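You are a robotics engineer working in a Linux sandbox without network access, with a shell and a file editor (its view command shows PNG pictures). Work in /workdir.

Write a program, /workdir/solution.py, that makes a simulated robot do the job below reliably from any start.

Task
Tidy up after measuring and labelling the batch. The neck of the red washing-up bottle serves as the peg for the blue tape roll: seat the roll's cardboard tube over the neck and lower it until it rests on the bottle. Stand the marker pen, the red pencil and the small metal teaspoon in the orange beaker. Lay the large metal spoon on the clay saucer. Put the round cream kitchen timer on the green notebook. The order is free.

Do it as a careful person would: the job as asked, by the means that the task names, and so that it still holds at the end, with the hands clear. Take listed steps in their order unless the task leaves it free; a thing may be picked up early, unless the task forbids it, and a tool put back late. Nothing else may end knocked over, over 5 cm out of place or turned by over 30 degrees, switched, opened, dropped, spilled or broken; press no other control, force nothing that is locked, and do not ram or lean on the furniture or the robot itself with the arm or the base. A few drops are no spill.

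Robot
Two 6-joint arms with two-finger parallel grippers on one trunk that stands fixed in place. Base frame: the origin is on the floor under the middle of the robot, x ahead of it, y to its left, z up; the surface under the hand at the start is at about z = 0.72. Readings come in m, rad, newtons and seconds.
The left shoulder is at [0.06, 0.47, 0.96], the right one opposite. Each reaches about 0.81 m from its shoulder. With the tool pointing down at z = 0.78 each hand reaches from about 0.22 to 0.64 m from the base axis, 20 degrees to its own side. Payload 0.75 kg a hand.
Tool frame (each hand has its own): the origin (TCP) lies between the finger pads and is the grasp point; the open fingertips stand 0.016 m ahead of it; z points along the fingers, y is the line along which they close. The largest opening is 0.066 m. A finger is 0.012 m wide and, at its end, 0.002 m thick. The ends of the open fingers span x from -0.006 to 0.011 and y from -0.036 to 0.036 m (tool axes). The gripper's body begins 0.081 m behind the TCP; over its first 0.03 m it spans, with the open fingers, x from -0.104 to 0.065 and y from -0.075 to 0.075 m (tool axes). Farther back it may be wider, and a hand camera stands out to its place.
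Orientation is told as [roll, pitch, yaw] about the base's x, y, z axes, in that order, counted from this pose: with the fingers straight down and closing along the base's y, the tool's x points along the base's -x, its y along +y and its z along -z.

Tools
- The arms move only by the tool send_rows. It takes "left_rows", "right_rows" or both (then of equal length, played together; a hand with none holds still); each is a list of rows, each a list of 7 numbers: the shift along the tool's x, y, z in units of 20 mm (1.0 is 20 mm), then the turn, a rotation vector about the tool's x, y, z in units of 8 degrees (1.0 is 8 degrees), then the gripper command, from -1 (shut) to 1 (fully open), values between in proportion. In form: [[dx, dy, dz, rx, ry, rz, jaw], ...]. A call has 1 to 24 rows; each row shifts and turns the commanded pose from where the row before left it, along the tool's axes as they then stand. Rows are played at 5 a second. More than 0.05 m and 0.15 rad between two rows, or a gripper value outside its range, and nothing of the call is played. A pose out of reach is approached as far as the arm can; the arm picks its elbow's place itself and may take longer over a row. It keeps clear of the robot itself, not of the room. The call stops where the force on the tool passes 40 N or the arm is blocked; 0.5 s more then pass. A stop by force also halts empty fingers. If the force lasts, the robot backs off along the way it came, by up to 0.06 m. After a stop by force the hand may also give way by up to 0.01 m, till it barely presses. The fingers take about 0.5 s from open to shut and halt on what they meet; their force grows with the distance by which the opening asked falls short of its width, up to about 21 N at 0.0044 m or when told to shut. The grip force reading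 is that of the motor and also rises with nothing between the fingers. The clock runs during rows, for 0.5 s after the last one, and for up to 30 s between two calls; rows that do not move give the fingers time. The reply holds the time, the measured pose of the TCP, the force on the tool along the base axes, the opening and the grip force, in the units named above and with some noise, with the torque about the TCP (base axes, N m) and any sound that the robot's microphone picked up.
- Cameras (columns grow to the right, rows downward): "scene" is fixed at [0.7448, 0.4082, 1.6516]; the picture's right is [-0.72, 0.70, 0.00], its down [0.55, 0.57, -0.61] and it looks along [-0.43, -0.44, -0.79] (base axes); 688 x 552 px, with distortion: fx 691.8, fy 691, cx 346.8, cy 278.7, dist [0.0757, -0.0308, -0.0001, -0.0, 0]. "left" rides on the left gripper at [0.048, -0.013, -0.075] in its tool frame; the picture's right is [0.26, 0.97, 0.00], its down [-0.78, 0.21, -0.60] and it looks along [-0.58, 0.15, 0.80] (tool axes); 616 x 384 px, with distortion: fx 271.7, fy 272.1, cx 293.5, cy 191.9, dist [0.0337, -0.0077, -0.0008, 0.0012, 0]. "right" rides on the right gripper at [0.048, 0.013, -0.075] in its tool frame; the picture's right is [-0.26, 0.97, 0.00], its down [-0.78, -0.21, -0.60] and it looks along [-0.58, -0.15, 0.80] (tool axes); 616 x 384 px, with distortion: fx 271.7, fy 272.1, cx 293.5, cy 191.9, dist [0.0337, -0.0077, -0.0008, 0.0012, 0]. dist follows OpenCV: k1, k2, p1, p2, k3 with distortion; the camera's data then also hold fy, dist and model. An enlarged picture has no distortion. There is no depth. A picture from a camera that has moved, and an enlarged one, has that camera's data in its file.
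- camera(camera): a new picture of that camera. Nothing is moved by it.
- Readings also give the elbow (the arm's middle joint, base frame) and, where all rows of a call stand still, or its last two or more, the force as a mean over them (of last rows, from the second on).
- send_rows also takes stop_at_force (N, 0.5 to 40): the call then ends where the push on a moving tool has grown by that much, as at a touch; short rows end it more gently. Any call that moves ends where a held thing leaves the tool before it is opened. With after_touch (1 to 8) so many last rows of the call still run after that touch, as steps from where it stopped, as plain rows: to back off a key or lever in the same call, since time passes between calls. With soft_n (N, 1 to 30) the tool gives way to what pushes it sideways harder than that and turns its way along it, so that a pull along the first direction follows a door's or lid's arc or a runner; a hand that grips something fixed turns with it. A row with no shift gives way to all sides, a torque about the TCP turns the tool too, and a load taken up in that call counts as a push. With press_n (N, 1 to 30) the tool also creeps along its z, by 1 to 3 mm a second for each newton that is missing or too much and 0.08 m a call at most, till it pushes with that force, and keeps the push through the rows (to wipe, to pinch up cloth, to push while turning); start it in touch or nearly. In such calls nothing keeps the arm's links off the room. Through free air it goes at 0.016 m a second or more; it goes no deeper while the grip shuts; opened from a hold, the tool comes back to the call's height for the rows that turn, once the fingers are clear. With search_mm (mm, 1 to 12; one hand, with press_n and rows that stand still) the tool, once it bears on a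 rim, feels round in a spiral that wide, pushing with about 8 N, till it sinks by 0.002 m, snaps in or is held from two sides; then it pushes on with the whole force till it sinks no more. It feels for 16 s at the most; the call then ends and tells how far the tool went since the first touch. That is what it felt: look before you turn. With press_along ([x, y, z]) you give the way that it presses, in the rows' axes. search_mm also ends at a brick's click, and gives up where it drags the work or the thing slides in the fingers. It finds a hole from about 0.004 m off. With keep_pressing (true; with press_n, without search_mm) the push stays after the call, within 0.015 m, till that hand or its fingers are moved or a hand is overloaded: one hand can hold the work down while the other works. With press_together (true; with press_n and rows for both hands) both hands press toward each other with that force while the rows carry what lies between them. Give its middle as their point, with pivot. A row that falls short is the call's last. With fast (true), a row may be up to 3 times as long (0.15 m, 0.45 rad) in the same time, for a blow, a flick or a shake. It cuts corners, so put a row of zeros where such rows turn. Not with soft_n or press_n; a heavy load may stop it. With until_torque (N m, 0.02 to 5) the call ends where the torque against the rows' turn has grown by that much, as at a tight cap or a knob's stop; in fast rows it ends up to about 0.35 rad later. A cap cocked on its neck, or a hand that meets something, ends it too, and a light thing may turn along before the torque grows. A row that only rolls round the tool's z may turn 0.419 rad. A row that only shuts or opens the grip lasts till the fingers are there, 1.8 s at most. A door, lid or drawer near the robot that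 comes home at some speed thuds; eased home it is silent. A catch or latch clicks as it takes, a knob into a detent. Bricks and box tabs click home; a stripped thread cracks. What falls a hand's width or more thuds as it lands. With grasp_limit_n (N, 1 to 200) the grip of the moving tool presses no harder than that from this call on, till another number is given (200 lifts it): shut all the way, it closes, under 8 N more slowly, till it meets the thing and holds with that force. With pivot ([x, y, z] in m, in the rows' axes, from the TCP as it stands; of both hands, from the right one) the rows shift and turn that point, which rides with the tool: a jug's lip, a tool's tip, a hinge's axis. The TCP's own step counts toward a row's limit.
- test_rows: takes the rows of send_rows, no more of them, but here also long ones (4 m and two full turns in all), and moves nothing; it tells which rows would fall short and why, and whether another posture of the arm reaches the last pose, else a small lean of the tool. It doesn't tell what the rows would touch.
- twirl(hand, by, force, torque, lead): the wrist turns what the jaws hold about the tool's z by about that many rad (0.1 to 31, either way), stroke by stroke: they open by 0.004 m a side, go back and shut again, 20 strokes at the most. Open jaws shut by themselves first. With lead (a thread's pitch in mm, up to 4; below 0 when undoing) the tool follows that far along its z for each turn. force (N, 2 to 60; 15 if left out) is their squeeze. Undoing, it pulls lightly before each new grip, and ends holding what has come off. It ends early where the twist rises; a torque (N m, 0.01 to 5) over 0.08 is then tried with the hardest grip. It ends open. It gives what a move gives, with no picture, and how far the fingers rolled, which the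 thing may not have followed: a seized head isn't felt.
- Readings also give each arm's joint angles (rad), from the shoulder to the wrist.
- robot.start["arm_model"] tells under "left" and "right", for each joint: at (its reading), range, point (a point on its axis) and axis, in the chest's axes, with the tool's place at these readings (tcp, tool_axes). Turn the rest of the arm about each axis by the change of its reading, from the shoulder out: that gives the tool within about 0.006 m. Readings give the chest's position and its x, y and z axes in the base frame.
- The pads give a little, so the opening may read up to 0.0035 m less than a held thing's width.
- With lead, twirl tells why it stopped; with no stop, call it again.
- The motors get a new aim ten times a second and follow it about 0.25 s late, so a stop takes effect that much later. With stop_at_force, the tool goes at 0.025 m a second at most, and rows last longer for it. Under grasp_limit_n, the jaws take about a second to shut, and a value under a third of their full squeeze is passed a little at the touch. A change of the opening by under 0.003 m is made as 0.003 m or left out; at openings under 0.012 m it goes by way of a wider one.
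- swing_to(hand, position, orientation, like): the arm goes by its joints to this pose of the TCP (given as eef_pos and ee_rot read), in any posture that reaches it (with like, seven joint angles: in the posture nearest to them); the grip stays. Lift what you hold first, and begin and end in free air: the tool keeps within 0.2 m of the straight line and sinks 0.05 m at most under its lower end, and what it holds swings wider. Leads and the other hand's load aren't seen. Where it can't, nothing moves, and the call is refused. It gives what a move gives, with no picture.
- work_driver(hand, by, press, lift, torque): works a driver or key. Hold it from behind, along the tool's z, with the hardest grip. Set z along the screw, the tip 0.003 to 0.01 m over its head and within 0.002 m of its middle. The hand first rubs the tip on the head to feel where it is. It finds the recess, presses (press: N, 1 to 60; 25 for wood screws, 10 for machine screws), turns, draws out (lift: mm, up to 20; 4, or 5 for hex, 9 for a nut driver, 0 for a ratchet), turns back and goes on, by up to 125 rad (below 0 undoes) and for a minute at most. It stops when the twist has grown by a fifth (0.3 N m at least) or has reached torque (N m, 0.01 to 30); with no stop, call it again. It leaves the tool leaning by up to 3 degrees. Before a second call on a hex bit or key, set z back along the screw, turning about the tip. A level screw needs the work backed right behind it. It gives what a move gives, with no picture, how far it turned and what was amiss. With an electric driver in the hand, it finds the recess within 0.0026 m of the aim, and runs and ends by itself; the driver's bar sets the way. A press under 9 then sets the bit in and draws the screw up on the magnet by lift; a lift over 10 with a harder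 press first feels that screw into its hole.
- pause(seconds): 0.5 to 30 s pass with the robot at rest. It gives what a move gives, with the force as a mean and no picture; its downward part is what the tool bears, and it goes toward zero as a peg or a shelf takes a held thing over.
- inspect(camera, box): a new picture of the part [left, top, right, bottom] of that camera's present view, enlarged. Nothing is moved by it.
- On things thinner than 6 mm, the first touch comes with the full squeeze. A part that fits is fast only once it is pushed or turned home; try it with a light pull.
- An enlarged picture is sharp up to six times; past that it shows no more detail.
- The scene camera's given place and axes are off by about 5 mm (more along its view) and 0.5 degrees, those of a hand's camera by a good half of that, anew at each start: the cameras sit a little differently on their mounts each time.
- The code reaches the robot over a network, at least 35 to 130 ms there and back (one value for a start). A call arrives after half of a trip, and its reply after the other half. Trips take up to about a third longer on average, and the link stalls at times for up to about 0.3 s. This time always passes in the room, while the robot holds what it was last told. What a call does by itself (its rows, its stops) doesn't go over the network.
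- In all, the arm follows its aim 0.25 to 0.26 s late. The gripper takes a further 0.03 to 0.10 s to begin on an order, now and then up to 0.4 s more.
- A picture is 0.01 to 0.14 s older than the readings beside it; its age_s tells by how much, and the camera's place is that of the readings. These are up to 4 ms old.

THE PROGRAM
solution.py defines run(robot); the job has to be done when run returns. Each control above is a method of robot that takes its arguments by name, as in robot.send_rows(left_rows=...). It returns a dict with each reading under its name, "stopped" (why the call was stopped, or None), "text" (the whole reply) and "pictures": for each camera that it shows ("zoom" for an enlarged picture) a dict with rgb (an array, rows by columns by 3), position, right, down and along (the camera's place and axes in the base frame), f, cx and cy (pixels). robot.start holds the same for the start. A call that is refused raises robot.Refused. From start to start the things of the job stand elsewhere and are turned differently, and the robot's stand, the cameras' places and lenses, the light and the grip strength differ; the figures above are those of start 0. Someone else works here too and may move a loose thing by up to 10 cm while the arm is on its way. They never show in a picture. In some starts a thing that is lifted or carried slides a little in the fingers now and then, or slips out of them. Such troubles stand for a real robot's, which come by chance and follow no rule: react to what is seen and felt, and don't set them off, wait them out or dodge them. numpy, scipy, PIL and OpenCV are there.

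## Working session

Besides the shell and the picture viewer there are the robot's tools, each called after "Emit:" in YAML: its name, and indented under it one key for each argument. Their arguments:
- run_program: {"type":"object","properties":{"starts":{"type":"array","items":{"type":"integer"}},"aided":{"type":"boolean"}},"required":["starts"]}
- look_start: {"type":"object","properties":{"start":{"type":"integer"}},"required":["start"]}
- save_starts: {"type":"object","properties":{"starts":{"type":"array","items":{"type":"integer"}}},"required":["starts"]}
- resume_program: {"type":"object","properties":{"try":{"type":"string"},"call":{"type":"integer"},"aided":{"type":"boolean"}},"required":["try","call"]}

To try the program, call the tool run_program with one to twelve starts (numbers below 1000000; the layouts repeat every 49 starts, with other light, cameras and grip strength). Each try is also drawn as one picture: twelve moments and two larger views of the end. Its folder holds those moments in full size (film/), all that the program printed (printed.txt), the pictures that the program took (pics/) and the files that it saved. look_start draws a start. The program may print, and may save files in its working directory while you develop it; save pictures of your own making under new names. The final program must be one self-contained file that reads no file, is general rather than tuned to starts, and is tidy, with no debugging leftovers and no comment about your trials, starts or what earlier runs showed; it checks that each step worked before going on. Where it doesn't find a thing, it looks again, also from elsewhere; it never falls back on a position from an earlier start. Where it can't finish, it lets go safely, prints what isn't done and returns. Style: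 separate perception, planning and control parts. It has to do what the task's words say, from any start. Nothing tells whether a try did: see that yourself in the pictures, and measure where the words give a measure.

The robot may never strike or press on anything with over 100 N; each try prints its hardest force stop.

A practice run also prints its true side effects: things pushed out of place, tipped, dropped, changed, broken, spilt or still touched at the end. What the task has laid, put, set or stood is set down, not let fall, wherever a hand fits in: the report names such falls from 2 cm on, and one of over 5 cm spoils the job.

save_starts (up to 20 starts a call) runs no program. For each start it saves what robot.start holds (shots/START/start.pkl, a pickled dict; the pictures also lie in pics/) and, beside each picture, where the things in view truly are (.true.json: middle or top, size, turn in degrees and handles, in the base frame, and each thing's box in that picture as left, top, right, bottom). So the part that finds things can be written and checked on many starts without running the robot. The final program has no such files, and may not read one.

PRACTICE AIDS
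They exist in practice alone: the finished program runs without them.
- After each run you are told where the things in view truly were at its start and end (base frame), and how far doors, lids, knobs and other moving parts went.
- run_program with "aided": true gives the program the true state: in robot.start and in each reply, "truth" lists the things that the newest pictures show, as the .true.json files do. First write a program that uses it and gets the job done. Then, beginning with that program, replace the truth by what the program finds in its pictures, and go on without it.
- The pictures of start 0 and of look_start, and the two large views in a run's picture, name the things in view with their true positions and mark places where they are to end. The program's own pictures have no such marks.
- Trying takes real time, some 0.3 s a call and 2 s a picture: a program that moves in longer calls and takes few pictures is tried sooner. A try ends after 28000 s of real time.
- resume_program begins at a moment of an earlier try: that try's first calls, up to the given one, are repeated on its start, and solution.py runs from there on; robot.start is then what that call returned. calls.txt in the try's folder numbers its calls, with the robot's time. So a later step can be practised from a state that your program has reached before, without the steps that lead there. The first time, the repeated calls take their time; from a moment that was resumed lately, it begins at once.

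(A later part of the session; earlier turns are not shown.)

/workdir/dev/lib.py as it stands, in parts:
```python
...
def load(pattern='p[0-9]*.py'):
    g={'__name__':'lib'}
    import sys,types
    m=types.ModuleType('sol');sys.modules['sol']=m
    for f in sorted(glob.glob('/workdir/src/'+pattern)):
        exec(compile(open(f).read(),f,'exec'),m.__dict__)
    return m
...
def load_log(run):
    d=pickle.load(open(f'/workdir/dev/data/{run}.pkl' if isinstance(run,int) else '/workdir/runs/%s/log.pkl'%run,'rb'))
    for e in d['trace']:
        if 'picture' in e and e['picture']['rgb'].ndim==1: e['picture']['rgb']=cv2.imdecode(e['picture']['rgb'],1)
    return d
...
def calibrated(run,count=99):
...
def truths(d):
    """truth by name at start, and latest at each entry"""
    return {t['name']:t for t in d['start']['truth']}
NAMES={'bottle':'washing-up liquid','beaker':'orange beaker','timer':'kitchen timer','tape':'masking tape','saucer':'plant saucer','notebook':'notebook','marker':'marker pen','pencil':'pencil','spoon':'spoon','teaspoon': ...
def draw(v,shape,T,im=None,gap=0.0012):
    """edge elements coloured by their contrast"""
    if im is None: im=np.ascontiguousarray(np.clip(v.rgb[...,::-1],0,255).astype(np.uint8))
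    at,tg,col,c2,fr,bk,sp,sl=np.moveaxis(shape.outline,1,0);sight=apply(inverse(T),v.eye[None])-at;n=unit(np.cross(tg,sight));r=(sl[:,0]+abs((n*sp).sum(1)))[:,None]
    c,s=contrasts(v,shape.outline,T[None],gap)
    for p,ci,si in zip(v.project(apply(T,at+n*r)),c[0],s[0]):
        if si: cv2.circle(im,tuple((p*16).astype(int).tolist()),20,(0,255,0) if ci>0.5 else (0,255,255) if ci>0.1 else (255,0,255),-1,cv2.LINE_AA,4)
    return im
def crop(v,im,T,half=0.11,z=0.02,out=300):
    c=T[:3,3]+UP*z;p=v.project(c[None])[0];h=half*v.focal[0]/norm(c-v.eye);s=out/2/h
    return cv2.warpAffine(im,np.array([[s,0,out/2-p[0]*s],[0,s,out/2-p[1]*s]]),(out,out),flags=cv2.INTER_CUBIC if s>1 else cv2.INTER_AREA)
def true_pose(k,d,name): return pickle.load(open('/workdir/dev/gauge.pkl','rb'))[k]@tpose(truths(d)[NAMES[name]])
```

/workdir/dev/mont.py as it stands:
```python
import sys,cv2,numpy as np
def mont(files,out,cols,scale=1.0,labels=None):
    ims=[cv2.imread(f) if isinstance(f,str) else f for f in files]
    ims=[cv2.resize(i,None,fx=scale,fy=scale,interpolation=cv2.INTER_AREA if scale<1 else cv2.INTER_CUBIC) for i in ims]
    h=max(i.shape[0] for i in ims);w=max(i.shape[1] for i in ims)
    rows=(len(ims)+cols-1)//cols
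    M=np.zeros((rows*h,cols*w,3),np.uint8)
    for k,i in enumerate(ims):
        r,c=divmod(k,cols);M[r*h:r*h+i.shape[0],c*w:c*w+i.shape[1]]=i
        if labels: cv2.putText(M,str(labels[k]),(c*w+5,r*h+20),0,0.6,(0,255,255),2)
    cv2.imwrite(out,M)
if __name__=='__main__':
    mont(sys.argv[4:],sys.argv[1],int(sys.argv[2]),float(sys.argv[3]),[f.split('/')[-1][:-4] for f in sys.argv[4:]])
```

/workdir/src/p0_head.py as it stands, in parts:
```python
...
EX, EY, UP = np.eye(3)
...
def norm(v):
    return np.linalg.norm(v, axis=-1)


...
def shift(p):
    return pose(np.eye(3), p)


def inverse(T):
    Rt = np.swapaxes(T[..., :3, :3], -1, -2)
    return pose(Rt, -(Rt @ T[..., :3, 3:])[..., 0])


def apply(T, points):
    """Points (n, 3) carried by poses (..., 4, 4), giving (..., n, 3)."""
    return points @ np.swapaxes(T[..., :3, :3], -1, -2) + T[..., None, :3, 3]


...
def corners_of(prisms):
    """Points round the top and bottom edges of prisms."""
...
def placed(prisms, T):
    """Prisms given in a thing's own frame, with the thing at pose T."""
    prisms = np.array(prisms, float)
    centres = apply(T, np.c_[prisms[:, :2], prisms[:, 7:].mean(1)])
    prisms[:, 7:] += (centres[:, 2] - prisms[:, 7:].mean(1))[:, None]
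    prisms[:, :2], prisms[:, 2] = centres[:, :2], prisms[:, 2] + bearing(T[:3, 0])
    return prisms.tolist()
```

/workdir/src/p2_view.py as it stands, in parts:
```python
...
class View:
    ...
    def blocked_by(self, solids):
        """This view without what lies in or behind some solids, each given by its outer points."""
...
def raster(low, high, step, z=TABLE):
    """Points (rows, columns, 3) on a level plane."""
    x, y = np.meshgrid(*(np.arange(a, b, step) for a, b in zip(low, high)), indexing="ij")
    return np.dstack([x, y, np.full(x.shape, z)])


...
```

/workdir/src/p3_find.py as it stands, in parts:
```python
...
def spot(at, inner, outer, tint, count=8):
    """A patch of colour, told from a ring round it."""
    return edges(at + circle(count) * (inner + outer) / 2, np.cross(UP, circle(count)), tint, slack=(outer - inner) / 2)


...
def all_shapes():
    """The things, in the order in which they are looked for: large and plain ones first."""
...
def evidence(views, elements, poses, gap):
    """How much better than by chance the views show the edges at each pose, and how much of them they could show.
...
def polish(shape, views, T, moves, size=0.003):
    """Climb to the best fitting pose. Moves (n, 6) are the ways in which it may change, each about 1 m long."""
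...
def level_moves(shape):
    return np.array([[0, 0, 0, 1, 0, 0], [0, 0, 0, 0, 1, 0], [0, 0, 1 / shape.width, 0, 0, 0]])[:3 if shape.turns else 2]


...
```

```bash
cd /workdir; cat dev/collect.py dev/lib.py dev/t21.py dev/par.sh dev/t17.py; cat dev/mkdata.py
```

```text
import pickle,time
def truth_prisms(truth):
    P=[]
    for t in truth:
        if 'size' not in t or 'foot_top_z' not in t: continue
        z=t['foot_top_z'];r=min(t['size'][:2])/2
        if z[1]<0.72 : continue
        P.append(prism(t['centre'],z[0],z[1]+(0.03 if 'timer' in t['name'] else 0),r,half=np.array(t['size'][:2])/2-r,yaw=np.radians(t['yaw'])))
    return P
PARK=np.array([0,-0.9,2.2,0,1.6,0])
def run(robot):
    rig=Rig(robot);truth=robot.start['truth'];T={t['name']:t for t in truth}
    P=truth_prisms(truth)+[prism((0.73,-0.3),0.72,1.13,0.16),prism((0.9,0),0.72,0.95,0.01,half=(0.15,1.0))]*1
    if 'big vinegar bottle' in T: P.pop(-2)
    P.append(prism((0.74,-0.6),0.72,0.87,0.25))
    def go(arm,q):
        other=[prism(b,b[2]-b[3],b[2]+b[3],b[3]) for a in rig.arms.values() if a is not arm for b in a.balls()[42::2]]
        arm.follow(Space(arm.side,arm.model,P+other).route(arm.q,q,0.04))
    try:
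        for arm in rig.arms.values(): go(arm,PARK)
        area=raster((0.17,-0.62),(0.78,0.45),0.02).reshape(-1,3);rig.grain=GrainMap(rig.scene_view(np.vstack([area,area[area[:,0]>0.45]+UP*0.22]),3));[rig.grain.leave_out(corners_of([p])) for p in truth_prisms(truth)]
        rig.trace.append(dict(camera='full',picture=robot.camera(camera='scene')['pictures']['scene'],reply=rig.reply))
        rng=np.random.default_rng(int(T['spoon']['yaw'])+1000)
        for arm in rig.arms.values():
            sp=Space(arm.side,arm.model,P);sg=1 if arm.side=='left' else -1
            g=rig.grain;Q,cnt=lookouts(sp,rig.lenses[arm.side],g.points[::25,::25][g.seen[::25,::25]])
            out=[]
            for k in range(8):
                d=rig.calibration.doubt(arm.side,Q)
                i=np.argmax(np.log(d)+np.log(np.minimum(cnt,200)+1)*(1.2 if k<3 else 0.7)-0.25*effort(Q-arm.q));q=Q[i];ci=cnt[i];keep=effort(Q-q)>0.12;Q=Q[keep];cnt=cnt[keep]
                try: go(arm,q)
                except Trouble as e: print(str(e)[:100],arm.q.round(2));continue
                v=rig.hand_view(arm);out.append('%.1f%s/%d'%(d[i]*1000,'' if v.matched else 'x',ci))
            print(arm.side,len(Q),*out);out=[];st=[]
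            for name in ('spoon','plant saucer','masking tape','washing-up liquid','marker pen','orange beaker','pencil','teaspoon','kitchen timer','notebook'):
                t=T[name];c=np.array([*t['centre'][:2],t['foot_top_z'][1]+(0.03 if 'timer' in name else 0)]);n=200
                hd=np.arctan2(c[1]-arm.shoulder[1],c[0]-0.06)
                R=tool_axes(hd+rng.normal(0,0.6,n),rng.uniform(0,0.9,n),rng.choice([0,0,np.pi],n)+rng.normal(0,0.3,n))
                Q=arm.model.solve(pose(R,c-R[:,:,2]*0.07)).reshape(-1,6);Q=Q[(arm.model.margin(Q)>0.05)&(np.abs(Q[:,3])<2.2)&(Q[:,2]>0.75)&(Q[:,2]<2.5)]
                if len(Q): Q=Q[Space(arm.side,arm.model,P).clearance(Q)>0.028]
                if len(Q)<8: continue
                try:
                    go(arm,Q[0]);Tt=arm.model.forward(Q[0]);n0=len(rig.trace);arm.settle(Tt);st.append((len(rig.trace)-n0,norm(arm.pose[:3,3]-Tt[:3,3])))
                    v=rig.hand_view(arm);rig.trace[-1]['about']=name;out.append(name[:6]+('' if v.matched else 'X'))
                    if name in('spoon','kitchen timer','teaspoon','masking tape','pencil','orange beaker'):
                        rig.scene_view(c+circle(8)*0.12);rig.trace[-1]['about']=name
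                except Trouble as e: print(str(e)[:100],arm.q.round(2));continue
            print(*out)
            go(arm,PARK)
            if arm.adrift: arm.retake_aim()
    finally:
        for e in rig.trace:
            e['reply']={k:v for k,v in e['reply'].items() if k not in('pictures','text')}
            if 'picture' in e: e['picture']=dict(e['picture'],rgb=cv2.imencode('.jpg',e['picture']['rgb'],[cv2.IMWRITE_JPEG_QUALITY,98,cv2.IMWRITE_JPEG_SAMPLING_FACTOR,cv2.IMWRITE_JPEG_SAMPLING_FACTOR_444])[1])
        pickle.dump(dict(start=robot.start,trace=rig.trace,errors=rig.calibration.errors,sightings=rig.calibration.sightings),open('log.pkl','wb'))
import glob
def load(pattern='p[0-9]*.py'):
    g={'__name__':'lib'}
    import sys,types
    m=types.ModuleType('sol');sys.modules['sol']=m
    for f in sorted(glob.glob('/workdir/src/'+pattern)):
        exec(compile(open(f).read(),f,'exec'),m.__dict__)
    return m
S=load()
globals().update({k:v for k,v in S.__dict__.items() if not k.startswith('__')})
np.set_printoptions(precision=3,suppress=True,linewidth=220)
import pickle
class FakeRobot:
    def __init__(s,start): s.start=start
def load_log(run):
    d=pickle.load(open(f'/workdir/dev/data/{run}.pkl' if isinstance(run,int) else '/workdir/runs/%s/log.pkl'%run,'rb'))
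    for e in d['trace']:
        if 'picture' in e and e['picture']['rgb'].ndim==1: e['picture']['rgb']=cv2.imdecode(e['picture']['rgb'],1)
    return d
from mont import mont
def calibrated(run,count=99):
    d=load_log(run);rig=Rig(FakeRobot(d['start']));cal=rig.calibration;cal.errors=d['errors']
    for a in rig.arms.values(): a.model=cal.model(a.side)
    views=[]
    for e in d['trace']:
        c=e.get('camera')
        if c is None or c=='full' or len(views)>=count: continue
        rig.reply=e['reply']
        v=View(e['picture'],cal.scene if c=='scene' else cal.camera(c,rig.arms[c].q));v.cam=c;v.about=e.get('about');v.reply=e['reply']
        views.append(rig.masked(v))
    return d,rig,views
def tpose(t,z=TABLE): return pose(turn(2,np.radians(t['yaw'])),[*t['centre'][:2],z])
def plane_img(v,T,ur,vr,res,ax=(0,1),off=0.0,step=0.01):
    U,V=np.meshgrid(np.arange(ur[0],ur[1],res),np.arange(vr[1],vr[0],-res));P=np.zeros(U.shape+(3,))+off
    P[...,ax[0]]=U;P[...,ax[1]]=V
    im,seen=v.sample(v.rgb,apply(T,P.reshape(-1,3)).reshape(P.shape));im=im[...,::-1].copy()
    if step:
        from geo import grid
        grid(im,ur,vr,res,step)
    return im,seen.mean()
RUNS={0:'006_start0',1:'007_start1',2:'007_start2',3:'007_start3',4:'007_start4',5:'008_start5',**{k:'009_start%d'%k for k in range(6,10)},**{k:'010_start%d'%k for k in range(10,20)}}
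def truths(d):
    """truth by name at start, and latest at each entry"""
    return {t['name']:t for t in d['start']['truth']}
NAMES={'bottle':'washing-up liquid','beaker':'orange beaker','timer':'kitchen timer','tape':'masking tape','saucer':'plant saucer','notebook':'notebook','marker':'marker pen','pencil':'pencil','spoon':'spoon','teaspoon':'teaspoon'}
def draw(v,shape,T,im=None,gap=0.0012):
    """edge elements coloured by their contrast"""
    if im is None: im=np.ascontiguousarray(np.clip(v.rgb[...,::-1],0,255).astype(np.uint8))
    at,tg,col,c2,fr,bk,sp,sl=np.moveaxis(shape.outline,1,0);sight=apply(inverse(T),v.eye[None])-at;n=unit(np.cross(tg,sight));r=(sl[:,0]+abs((n*sp).sum(1)))[:,None]
    c,s=contrasts(v,shape.outline,T[None],gap)
    for p,ci,si in zip(v.project(apply(T,at+n*r)),c[0],s[0]):
        if si: cv2.circle(im,tuple((p*16).astype(int).tolist()),20,(0,255,0) if ci>0.5 else (0,255,255) if ci>0.1 else (255,0,255),-1,cv2.LINE_AA,4)
    return im
def crop(v,im,T,half=0.11,z=0.02,out=300):
    c=T[:3,3]+UP*z;p=v.project(c[None])[0];h=half*v.focal[0]/norm(c-v.eye);s=out/2/h
    return cv2.warpAffine(im,np.array([[s,0,out/2-p[0]*s],[0,s,out/2-p[1]*s]]),(out,out),flags=cv2.INTER_CUBIC if s>1 else cv2.INTER_AREA)
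def true_pose(k,d,name): return pickle.load(open('/workdir/dev/gauge.pkl','rb'))[k]@tpose(truths(d)[NAMES[name]])
from lib import *
import sys,time
SH=all_shapes();R={}
for k in map(int,sys.argv[2:]):
    d,rig,views=calibrated(k);tr=truths(d);solids=[];line=[];t0=time.time()
    L=[v for v in views if v.cam=='left'][:8];Rr=[v for v in views if v.cam=='right'][:8]
    vs=[views[0]]+L+Rr;del views
    for name,sh in SH.items():
        spots=raster(*sh.region,0.004 if name in NAMES else 0.008).reshape(-1,3)
        s=search(sh,vs[:1] if name in NAMES else vs,vs,spots)
        if name in NAMES:
            T=true_pose(k,d,name);e=norm(s.T[:2,3]-T[:2,3])*1000;a=np.degrees(wrap((bearing(s.T[:3,0])-bearing(T[:3,0]))*2*np.pi/sh.turns))*sh.turns/2/np.pi if sh.turns else 0
            bad=e>4 or abs(a)>(3 if name!='bottle' else 12)
            line.append('%s %d'%(name[:3],s.fit*100)+(' !!%d,%d'%(e,a) if bad else ''))
        else: line.append('%s %d(%d,%d,%.1f)'%(name[:3],s.fit*100,s.T[0,3]*100,s.T[1,3]*100,s.shown))
        R[k,name]=s
        if s.fit>0.45 and name not in ('notebook','saucer'): vs=[v.blocked_by([corners_of(placed(sh.solids,s.T))]) for v in vs]
    print(k,*line,'%.0fs'%(time.time()-t0),flush=True)
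pickle.dump({k:(s.T,s.evidence,s.shown) for k,s in R.items()},open(sys.argv[1],'wb'))
#!/bin/bash
# par.sh script : runs it on starts 0-9 and 10-19 side by side
export OMP_NUM_THREADS=1 OPENBLAS_NUM_THREADS=1
python $1 r1.pkl 0 1 2 3 4 5 6 7 8 9 > o1.txt 2>&1 &
python $1 r2.pkl 10 11 12 13 14 15 16 17 18 19 > o2.txt 2>&1
wait; cat o1.txt o2.txt
from lib import *
import sys
SH=all_shapes();ims=[];lab=[];C={}
SZ=dict(timer=(0.06,0.03),saucer=(0.095,0.01),beaker=(0.09,0.06),notebook=(0.14,0),bottle=(0.12,0.12),spoon=(0.11,0),teaspoon=(0.085,0),marker=(0.08,0),pencil=(0.1,0),tape=(0.07,0.01))
for a in sys.argv[1:]:
    name,ks=a.split(':')
    for k in map(int,ks.split(',')):
        if k not in C: C[k]=calibrated(k,1)
        d,rig,views=C[k];v=views[0];T=true_pose(k,d,name)
        ims.append(crop(v,draw(v,SH[name],T),T,*SZ[name],300));lab.append(k)
mont(ims,'m.png',6,1,lab)
from lib import *
import sys,json,os
src=open('collect.py').read();exec(src[:src.index('PARK')])
os.makedirs('data',exist_ok=True)
def jpg(p): return dict(p,rgb=cv2.imencode('.jpg',np.clip(p['rgb'],0,255).astype(np.uint8),[cv2.IMWRITE_JPEG_QUALITY,98,cv2.IMWRITE_JPEG_SAMPLING_FACTOR,cv2.IMWRITE_JPEG_SAMPLING_FACTOR_444])[1])
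for k in map(int,sys.argv[1:]):
    run=RUNS[k];d=load_log(run);rig=Rig(FakeRobot(d['start']));cal=rig.calibration
    tiles=[];last=None
    for f in sorted(glob.glob(f'../runs/{run}/pics/*_zoom.json')):
        n=int(os.path.basename(f)[:3])
        if last is not None and n!=last+1: break
        last=n;tiles.append(dict(json.load(open(f)),rgb=cv2.imread(f[:-4]+'png')[...,::-1].copy()))
    pic=stitched(tiles);tr=[e for e in d['trace'] if e.get('camera')]
    rig.reply=tr[0]['reply'];sv=rig.masked(View(pic,cal.scene))
    rig.grain=gm=GrainMap(sv);[gm.leave_out(corners_of([p])) for p in truth_prisms(d['start']['truth'])]
    first=[i for i,e in enumerate(tr) if e['camera'] in SIDES][0];out=[]
    for e in tr[first:]:
        s=e['camera']
        if s not in SIDES: continue
        rig.reply=e['reply'];arm=rig.arms[s];q=arm.q
        v=rig.masked(View(e['picture'],cal.camera(s,q)));db=cal.doubt(s,q)
        r=gm.register(v,cal.scene,db,55) or gm.register(v,cal.scene,0.01+1.5*db,90)
        if r: cal.add(s,q,*r)
        out.append(bool(r))
        for a in rig.arms.values(): a.model=cal.model(a.side)
    res=[np.sqrt(((meet_plane(cal.camera(s,q),a,TABLE)-meet_plane(cal.scene,b,TABLE))**2).sum(1).mean())*1000 for s,q,a,b in cal.sightings]
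    print(k,len(tiles),''.join('.' if o else 'X' for o in out),np.percentile(res,[50,90,100]).round(1),(cal.errors[:6]*1000).round(0),flush=True)
    gain=min(1,255/np.percentile(pic['rgb'],99.9));pic['rgb']=np.where(pic['rgb']>0,np.maximum(pic['rgb']*gain,3),0)
    trace=[dict(camera='scene',picture=jpg(pic),reply=tr[0]['reply'])]+[dict(e,picture=jpg(e['picture'])) for e in tr[first:]]
    pickle.dump(dict(start=d['start'],trace=trace,errors=cal.errors,sightings=cal.sightings),open(f'data/{k}.pkl','wb'))
```

View /workdir/start0/pics/000_scene.png

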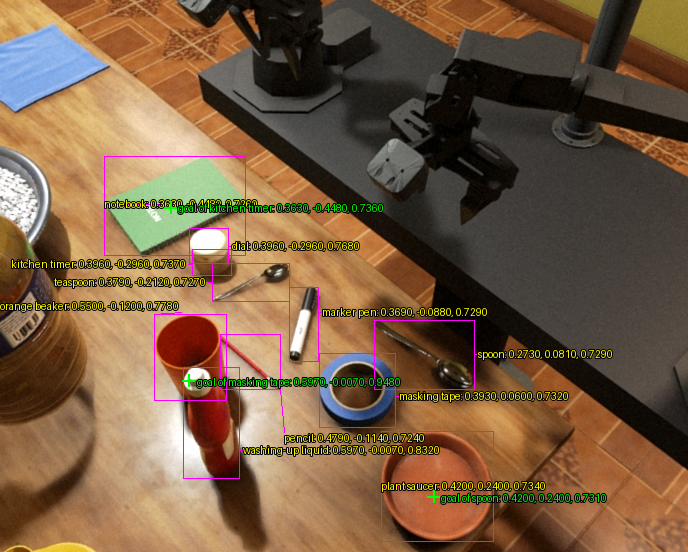

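```bash
cd /workdir/dev; cat o1.txt o2.txt; cat > t22.py <<'E'
from lib import *
for k in range(20):
    d=load_log(k);tr=truths(d)
    print(k,*['%s %d,%d,%d'%(n[:4],tr[m]['centre'][0]*100,tr[m]['centre'][1]*100,tr[m]['yaw']) for n,m in NAMES.items()])
E
python t22.py
```

```text
0 bot 73 vin 83(74,-30,0.7) bas 73(68,-57,1.4) bea 69 tim 69 tap 80 sau 74 not 96 mar 51 pen 72 spo 80 tea 60 !!159,5 8s
1 bot 64 vin 80(73,-21,0.9) bas 71(67,-49,2.4) bea 54 tim 62 tap 85 sau 79 not 90 mar 80 pen 72 spo 73 tea 46 !!166,105 8s
2 bot 76 vin 75(67,-26,1.1) bas 65(62,-54,1.5) bea 70 tim 62 tap 49 sau 84 not 91 mar 80 pen 78 spo 83 tea 70 8s
3 bot 70 vin 82(72,-31,0.7) bas 75(67,-58,1.1) bea 74 tim 62 tap 80 sau 78 not 90 !!5,0 mar 75 pen 73 spo 66 tea 46 !!35,-173 8s
4 bot 78 vin 75(72,-30,1.0) bas 66(68,-57,1.4) bea 69 tim 54 tap 73 sau 80 not 90 mar 77 pen 61 !!9,-179 spo 80 tea 70 8s
5 bot 76 vin 63(72,-20,1.4) bas 66(68,-48,2.4) bea 74 tim 55 tap 70 sau 74 not 84 !!4,0 mar 79 pen 68 spo 57 !!4,0 tea 77 8s
6 bot 80 !!0,-12 vin 70(72,-31,1.8) bas 75(67,-58,2.2) bea 72 tim 57 tap 70 sau 76 not 91 !!5,0 mar 78 pen 69 spo 71 tea 78 9s
7 bot 73 vin 81(73,-31,1.2) bas 64(68,-57,1.9) bea 80 tim 62 tap 73 sau 75 not 92 !!5,0 mar 34 !!309,-126 pen 74 spo 50 tea 71 7s
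8 bot 72 vin 80(72,-20,1.8) bas 72(67,-48,4.5) bea 77 tim 62 tap 78 sau 84 not 94 mar 77 pen 79 spo 69 tea 58 !!190,-149 8s
9 bot 73 vin 78(73,-20,1.3) bas 77(68,-47,2.6) bea 75 tim 63 tap 77 sau 76 not 93 mar 79 pen 76 spo 71 tea 70 8s
10 bot 73 vin 74(73,-30,1.8) bas 70(68,-58,1.9) bea 70 tim 58 tap 74 sau 81 not 92 mar 78 pen 60 spo 64 !!4,-1 tea 70 8s
11 bot 72 vin 88(73,-20,1.4) bas 83(68,-47,2.5) bea 74 tim 65 tap 79 sau 80 not 94 !!5,0 mar 79 pen 72 spo 51 !!8,0 tea 41 !!193,22 8s
12 bot 72 vin 79(73,-20,1.8) bas 71(68,-47,2.6) bea 71 tim 59 tap 78 sau 71 not 91 mar 73 pen 75 spo 66 !!6,0 tea 77 8s
13 bot 67 vin 77(72,-30,1.3) bas 75(67,-57,1.6) bea 74 tim 64 tap 77 sau 78 not 95 mar 74 pen 72 spo 70 tea 67 8s
14 bot 70 vin 84(77,-26,1.1) bas 68(72,-53,2.0) bea 76 tim 59 tap 81 sau 78 not 94 !!6,0 mar 81 pen 77 spo 77 tea 73 8s
15 bot 74 vin 69(73,-36,1.1) bas 72(68,-62,1.3) bea 74 tim 64 tap 83 sau 80 not 95 mar 82 pen 83 spo 75 !!5,-1 tea 62 !!210,-57 8s
16 bot 75 vin 75(77,-25,1.5) bas 71(72,-52,4.0) bea 75 tim 59 tap 77 sau 74 not 94 !!4,0 mar 80 pen 77 spo 76 tea 71 8s
17 bot 69 vin 80(73,-21,1.4) bas 62(67,-49,1.9) bea 76 tim 60 tap 79 sau 74 not 92 !!4,0 mar 81 pen 77 spo 48 !!235,95 tea 37 !!242,78 8s
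18 bot 51 vin 68(73,-35,1.7) bas 64(68,-62,2.4) bea 66 tim 57 tap 73 sau 71 not 85 !!5,0 mar 77 pen 62 spo 67 tea 68 8s
19 bot 69 vin 77(73,-31,1.7) bas 77(68,-58,2.9) bea 76 tim 55 tap 68 sau 79 not 90 !!5,0 mar 73 pen 72 spo 72 tea 76 9s
0 bott 59,0,-125 beak 55,-12,-90 time 39,-29,14 tape 39,6,-103 sauc 42,24,-90 note 36,-44,-98 mark 36,-8,-144 penc 47,-11,-87 spoo 27,8,95 teas 37,-21,165
1 bott 59,23,-136 beak 57,2,36 time 53,-18,143 tape 38,17,-11 sauc 42,34,-90 note 30,-31,-62 mark 41,5,11 penc 36,-4,7 spoo 23,10,-78 teas 32,-11,15
2 bott 57,4,133 beak 50,-7,-90 time 45,-20,-83 tape 35,12,-116 sauc 42,30,-5 note 28,-27,-84 mark 33,1,0 penc 31,-3,-178 spoo 21,20,71 teas 35,-9,-154
3 bott 56,8,-141 beak 61,-8,99 time 51,-24,-168 tape 37,10,-90 sauc 42,24,-90 note 34,-31,95 mark 35,0,6 penc 34,-9,-15 spoo 24,5,88 teas 38,-20,0
4 bott 63,9,-28 beak 57,-2,64 time 54,-23,29 tape 41,11,0 sauc 42,26,177 note 36,-48,-143 mark 44,-5,-112 penc 30,-18,170 spoo 23,4,-68 teas 29,-26,-18
5 bott 66,9,-50 beak 57,-1,-177 time 51,-16,36 tape 38,15,-159 sauc 40,36,95 note 35,-36,-13 mark 42,2,-179 penc 26,-3,-98 spoo 25,26,101 teas 33,-9,-94
6 bott 59,14,-101 beak 55,0,21 time 48,-30,-160 tape 35,7,145 sauc 37,26,-174 note 33,-40,169 mark 38,-7,-180 penc 31,-2,180 spoo 23,11,87 teas 31,-22,171
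7 bott 63,9,-15 beak 49,-9,66 time 53,-25,-126 tape 38,8,-18 sauc 39,25,-88 note 30,-35,88 mark 26,-5,-145 penc 30,-15,-2 spoo 24,13,-68 teas 38,-20,170
8 bott 50,18,90 beak 55,2,-1 time 47,-18,-175 tape 40,17,-179 sauc 37,35,89 note 34,-32,-88 mark 36,7,-10 penc 37,-7,93 spoo 26,18,-90 teas 47,-9,155
9 bott 63,21,-74 beak 64,6,40 time 51,-26,57 tape 42,18,91 sauc 46,35,-101 note 32,-34,84 mark 36,6,2 penc 36,-7,28 spoo 26,26,-92 teas 26,-18,-145
10 bott 60,12,7 beak 61,-9,-150 time 50,-22,-164 tape 38,5,-85 sauc 43,20,88 note 39,-40,-91 mark 35,-5,-5 penc 33,-12,-164 spoo 24,15,105 teas 34,-23,-6
11 bott 56,19,-119 beak 50,3,-6 time 54,-12,146 tape 38,16,-156 sauc 39,33,-176 note 38,-36,103 mark 36,4,-157 penc 28,-2,5 spoo 23,16,80 teas 30,-10,173
12 bott 56,19,0 beak 62,6,-80 time 48,-21,-16 tape 39,19,177 sauc 46,34,-89 note 29,-28,-135 mark 24,2,103 penc 37,7,-153 spoo 23,22,97 teas 47,-8,-25
13 bott 56,2,108 beak 57,-10,163 time 54,-34,122 tape 37,10,-90 sauc 49,24,-90 note 30,-45,-46 mark 35,-2,-132 penc 38,-12,0 spoo 23,1,77 teas 41,-19,-141
14 bott 52,9,9 beak 59,0,-5 time 56,-20,-158 tape 38,10,-177 sauc 51,28,135 note 33,-39,90 mark 38,-1,-2 penc 36,-7,12 spoo 28,10,-87 teas 43,-16,-29
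15 bott 62,3,24 beak 57,-12,68 time 52,-28,101 tape 40,2,177 sauc 53,19,-25 note 30,-52,-148 mark 37,-13,0 penc 36,-24,-168 spoo 23,-7,92 teas 28,-30,1
16 bott 66,15,106 beak 61,-5,-60 time 54,-25,96 tape 43,11,89 sauc 51,30,9 note 39,-42,177 mark 42,3,177 penc 38,-7,2 spoo 27,18,-94 teas 47,-14,18
17 bott 52,18,-27 beak 63,5,-113 time 44,-9,115 tape 35,18,173 sauc 53,34,-10 note 35,-31,-38 mark 49,6,167 penc 29,0,16 spoo 26,13,-91 teas 28,-9,1
18 bott 53,-3,167 beak 65,-12,115 time 53,-26,-100 tape 41,5,87 sauc 47,20,89 note 37,-40,81 mark 39,-4,-175 penc 31,-13,-172 spoo 23,0,-90 teas 45,-20,-90
19 bott 51,-1,-45 beak 63,-9,160 time 45,-28,-88 tape 37,10,-90 sauc 46,25,-8 note 34,-46,71 mark 36,-2,41 penc 35,-12,-169 spoo 23,6,-101 teas 26,-19,5
```

```bash
cd /workdir/dev; cat > t23.py <<'E'
from lib import *
import sys,time
SH=all_shapes();R={**pickle.load(open('r1.pkl','rb')),**pickle.load(open('r2.pkl','rb'))}
ims=[];lab=[]
for k in (0,1,3,8,11,15,17):
    d,rig,views=calibrated(k);tr=truths(d)
    L=[v for v in views if v.cam=='left'][:8];Rr=[v for v in views if v.cam=='right'][:8]
    vs=[views[0]]+L+Rr;del views
    for name,sh in SH.items():
        if name=='teaspoon': break
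        if name not in ('notebook','saucer'): vs=[v.blocked_by([corners_of(placed(sh.solids,R[k,name][0]))]) for v in vs]
    T=true_pose(k,d,'teaspoon');sh=SH['teaspoon']
    s=polish(sh,vs,T,level_moves(sh));s1=polish(sh,vs[:1],T,level_moves(sh))
    print(k,'true all ev %.2f shown %.2f fit %.2f'%(s.evidence,s.shown,s.fit),'scene %.2f %.2f %.2f'%(s1.evidence,s1.shown,s1.fit),'found',np.round(R[k,'teaspoon'][1:],2), 'off',(inverse(T)@s.T)[:2,3]*1000)
    spots=raster(*sh.region,0.004).reshape(-1,3)
    ev=evidence(vs[:1],sh.core,shift(spots-EX*sh.hub),0.004)[0];hub=apply(T,EX[None]*sh.hub)[0]
    near=norm(spots[:,:2]-hub[:2])<0.004;print('  core rank',(ev>ev[near].max()).sum(),ev[near].max())
    ims+=[crop(vs[0],draw(vs[0],sh,T),T,0.1,0),crop(vs[0],draw(vs[0],sh,R[k,'teaspoon'][0]),R[k,'teaspoon'][0],0.1,0)];lab+=[k,k]
mont(ims,'m.png',6,1,lab)
E
python t23.py
```

```text
0 true all ev 1.79 shown 3.89 fit 0.76 scene 0.42 1.01 0.72 found [0.94 3.06] off [ 0.377 -1.095]
  core rank 170 0.4369507156321653
1 true all ev 2.05 shown 4.67 fit 0.74 scene 0.51 1.00 0.81 found [0.85 5.11] off [-0.27  -0.333]
  core rank 275 0.3547470928200291
3 true all ev 1.44 shown 4.23 fit 0.64 scene 0.30 0.93 0.62 found [0.59 3.61] off [-0.202  0.497]
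  core rank 16856 -0.08170127234735437
8 true all ev 1.42 shown 2.99 fit 0.77 scene 0.40 0.89 0.75 found [0.97 3.43] off [-0.425  0.168]
  core rank 665 0.339342879941063
11 true all ev 2.00 shown 4.19 fit 0.78 scene 0.40 0.99 0.70 found [0.55 4.85] off [-0.493 -0.667]
  core rank 1811 0.09253281185373215
15 true all ev 1.14 shown 2.33 fit 0.79 scene 0.51 0.92 0.85 found [0.65 1.98] off [ 1.286 -0.296]
  core rank 1520 0.13463040952460303
17 true all ev 0.15 shown 0.42 fit 0.65 scene 0.00 0.00 0.30 found [0.26 3.32] off [-15.461  -1.674]
  core rank 2524 0.0
```

View /workdir/dev/m.png

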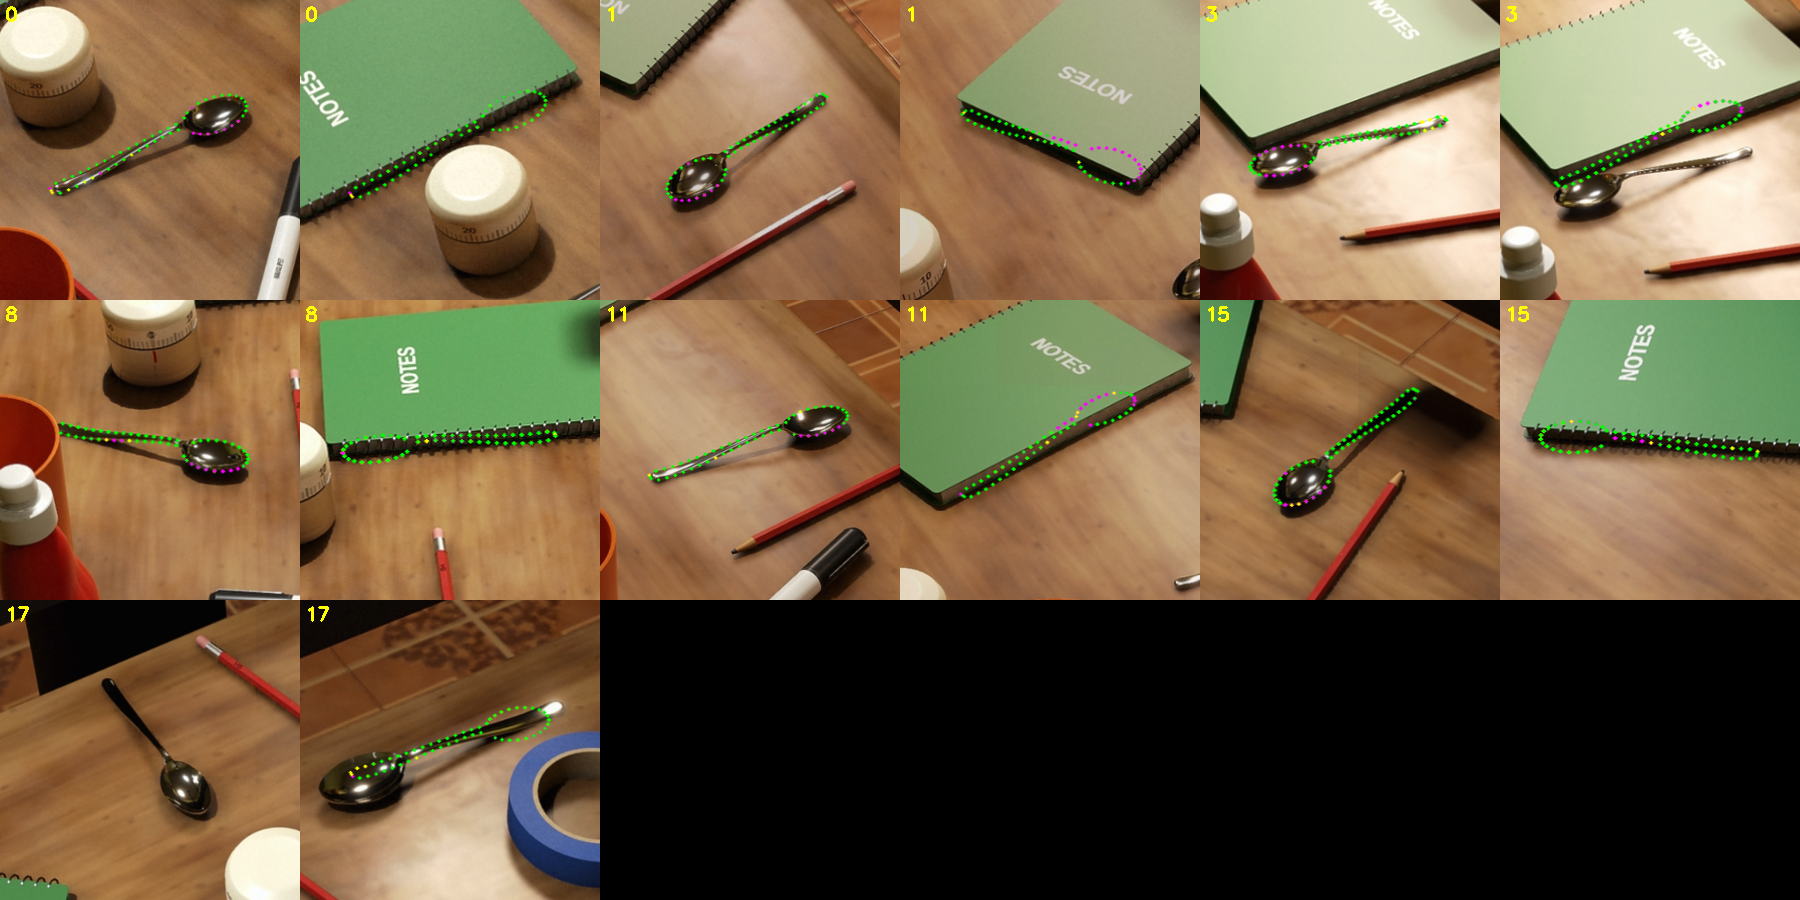

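```bash
cd /workdir/dev; cat > t24.py <<'E'
from lib import *
import sys,time
SH=all_shapes();R={**pickle.load(open('r1.pkl','rb')),**pickle.load(open('r2.pkl','rb'))}
def cores(scale):
    bowl=np.array([0.0647,0,0.012])*scale
    return [spot(bowl,0.012*scale,0.038*scale,DARK,12),
      np.vstack([spot(bowl,0.018*scale,0.036*scale,DARK,12)]),
      np.vstack([spot(bowl,r*scale,0.038*scale,METAL,12) for r in (0.008,0.017)]),
      np.vstack([spot(bowl,r*scale,0.034*scale,METAL,12) for r in (0.017,)]),
      ]
for k in map(int,sys.argv[2:]):
    d,rig,views=calibrated(k,1);tr=truths(d)
    vs=views;out=[]
    for name,sh in SH.items():
        if name in('spoon','teaspoon'):
            T=true_pose(k,d,name)
            spots=raster(*sh.region,0.004).reshape(-1,3);hub=apply(T,EX[None]*sh.hub)[0];near=norm(spots[:,:2]-hub[:2])<0.004
            for c in cores(1 if name=='spoon' else 0.741):
                ev=evidence(vs[:1],c,shift(spots-EX*sh.hub),0.004)[0];out.append('%d/%.2f'%((ev>ev[near].max()).sum(),ev[near].max()))
            out.append('|')
        vs=[v.blocked_by([corners_of(placed(sh.solids,true_pose(k,d,name) if name in NAMES else R[k,name][0]))]) for v in vs]
    print(k,*out)
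E
./par.sh t24.py
```

```text
0 94/0.55 188/0.32 51/0.64 49/0.58 | 100/0.44 6/0.55 12/0.65 16/0.62 |
1 73/0.41 25/0.42 7/0.65 7/0.64 | 83/0.35 0/0.59 7/0.64 5/0.64 |
2 54/0.53 2/0.55 8/0.63 6/0.62 | 143/0.34 0/0.58 2/0.60 5/0.59 |
3 277/0.37 19/0.40 1/0.63 3/0.61 | 19325/-0.06 18826/-0.09 60/0.52 33/0.49 |
4 51/0.45 9/0.50 27/0.49 9/0.50 | 1/0.53 1/0.47 0/0.56 0/0.56 |
5 166/0.46 94/0.43 144/0.50 121/0.44 | 200/0.37 164/0.28 0/0.64 3/0.63 |
6 50/0.59 39/0.49 19/0.63 8/0.63 | 16/0.58 0/0.60 10/0.63 4/0.66 |
7 1/0.59 2/0.57 7/0.62 2/0.61 | 14/0.46 2/0.50 4/0.63 6/0.60 |
8 24/0.53 0/0.67 8/0.66 14/0.64 | 320/0.34 7/0.47 22/0.62 14/0.59 |
9 25/0.40 3/0.46 5/0.51 9/0.47 | 1219/0.05 172/0.15 22/0.42 45/0.29 |
10 277/0.27 355/0.19 56/0.41 37/0.39 | 10/0.47 1/0.51 0/0.59 3/0.58 |
11 592/0.26 308/0.26 55/0.61 30/0.61 | 1326/0.09 252/0.25 19/0.63 9/0.64 |
12 10/0.57 12/0.51 21/0.54 16/0.52 | 1004/0.11 222/0.20 3179/0.09 712/0.19 |
13 151/0.48 58/0.45 0/0.65 2/0.65 | 81/0.46 119/0.34 12/0.58 1/0.60 |
14 115/0.38 16/0.42 13/0.56 24/0.51 | 30/0.42 4/0.50 13/0.54 14/0.53 |
15 779/0.24 474/0.20 83/0.55 109/0.45 | 1124/0.13 4/0.53 12/0.60 9/0.59 |
16 10/0.39 6/0.40 15/0.43 9/0.42 | 8/0.35 0/0.41 0/0.49 0/0.50 |
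17 23/0.53 6/0.62 11/0.65 11/0.64 | 0/0.67 0/0.62 0/0.69 1/0.66 |
18 903/0.16 910/0.09 1067/0.20 522/0.21 | 119/0.36 48/0.39 3/0.61 3/0.61 |
19 4/0.50 7/0.41 13/0.48 6/0.46 | 35/0.37 4/0.39 2/0.53 2/0.54 |
```

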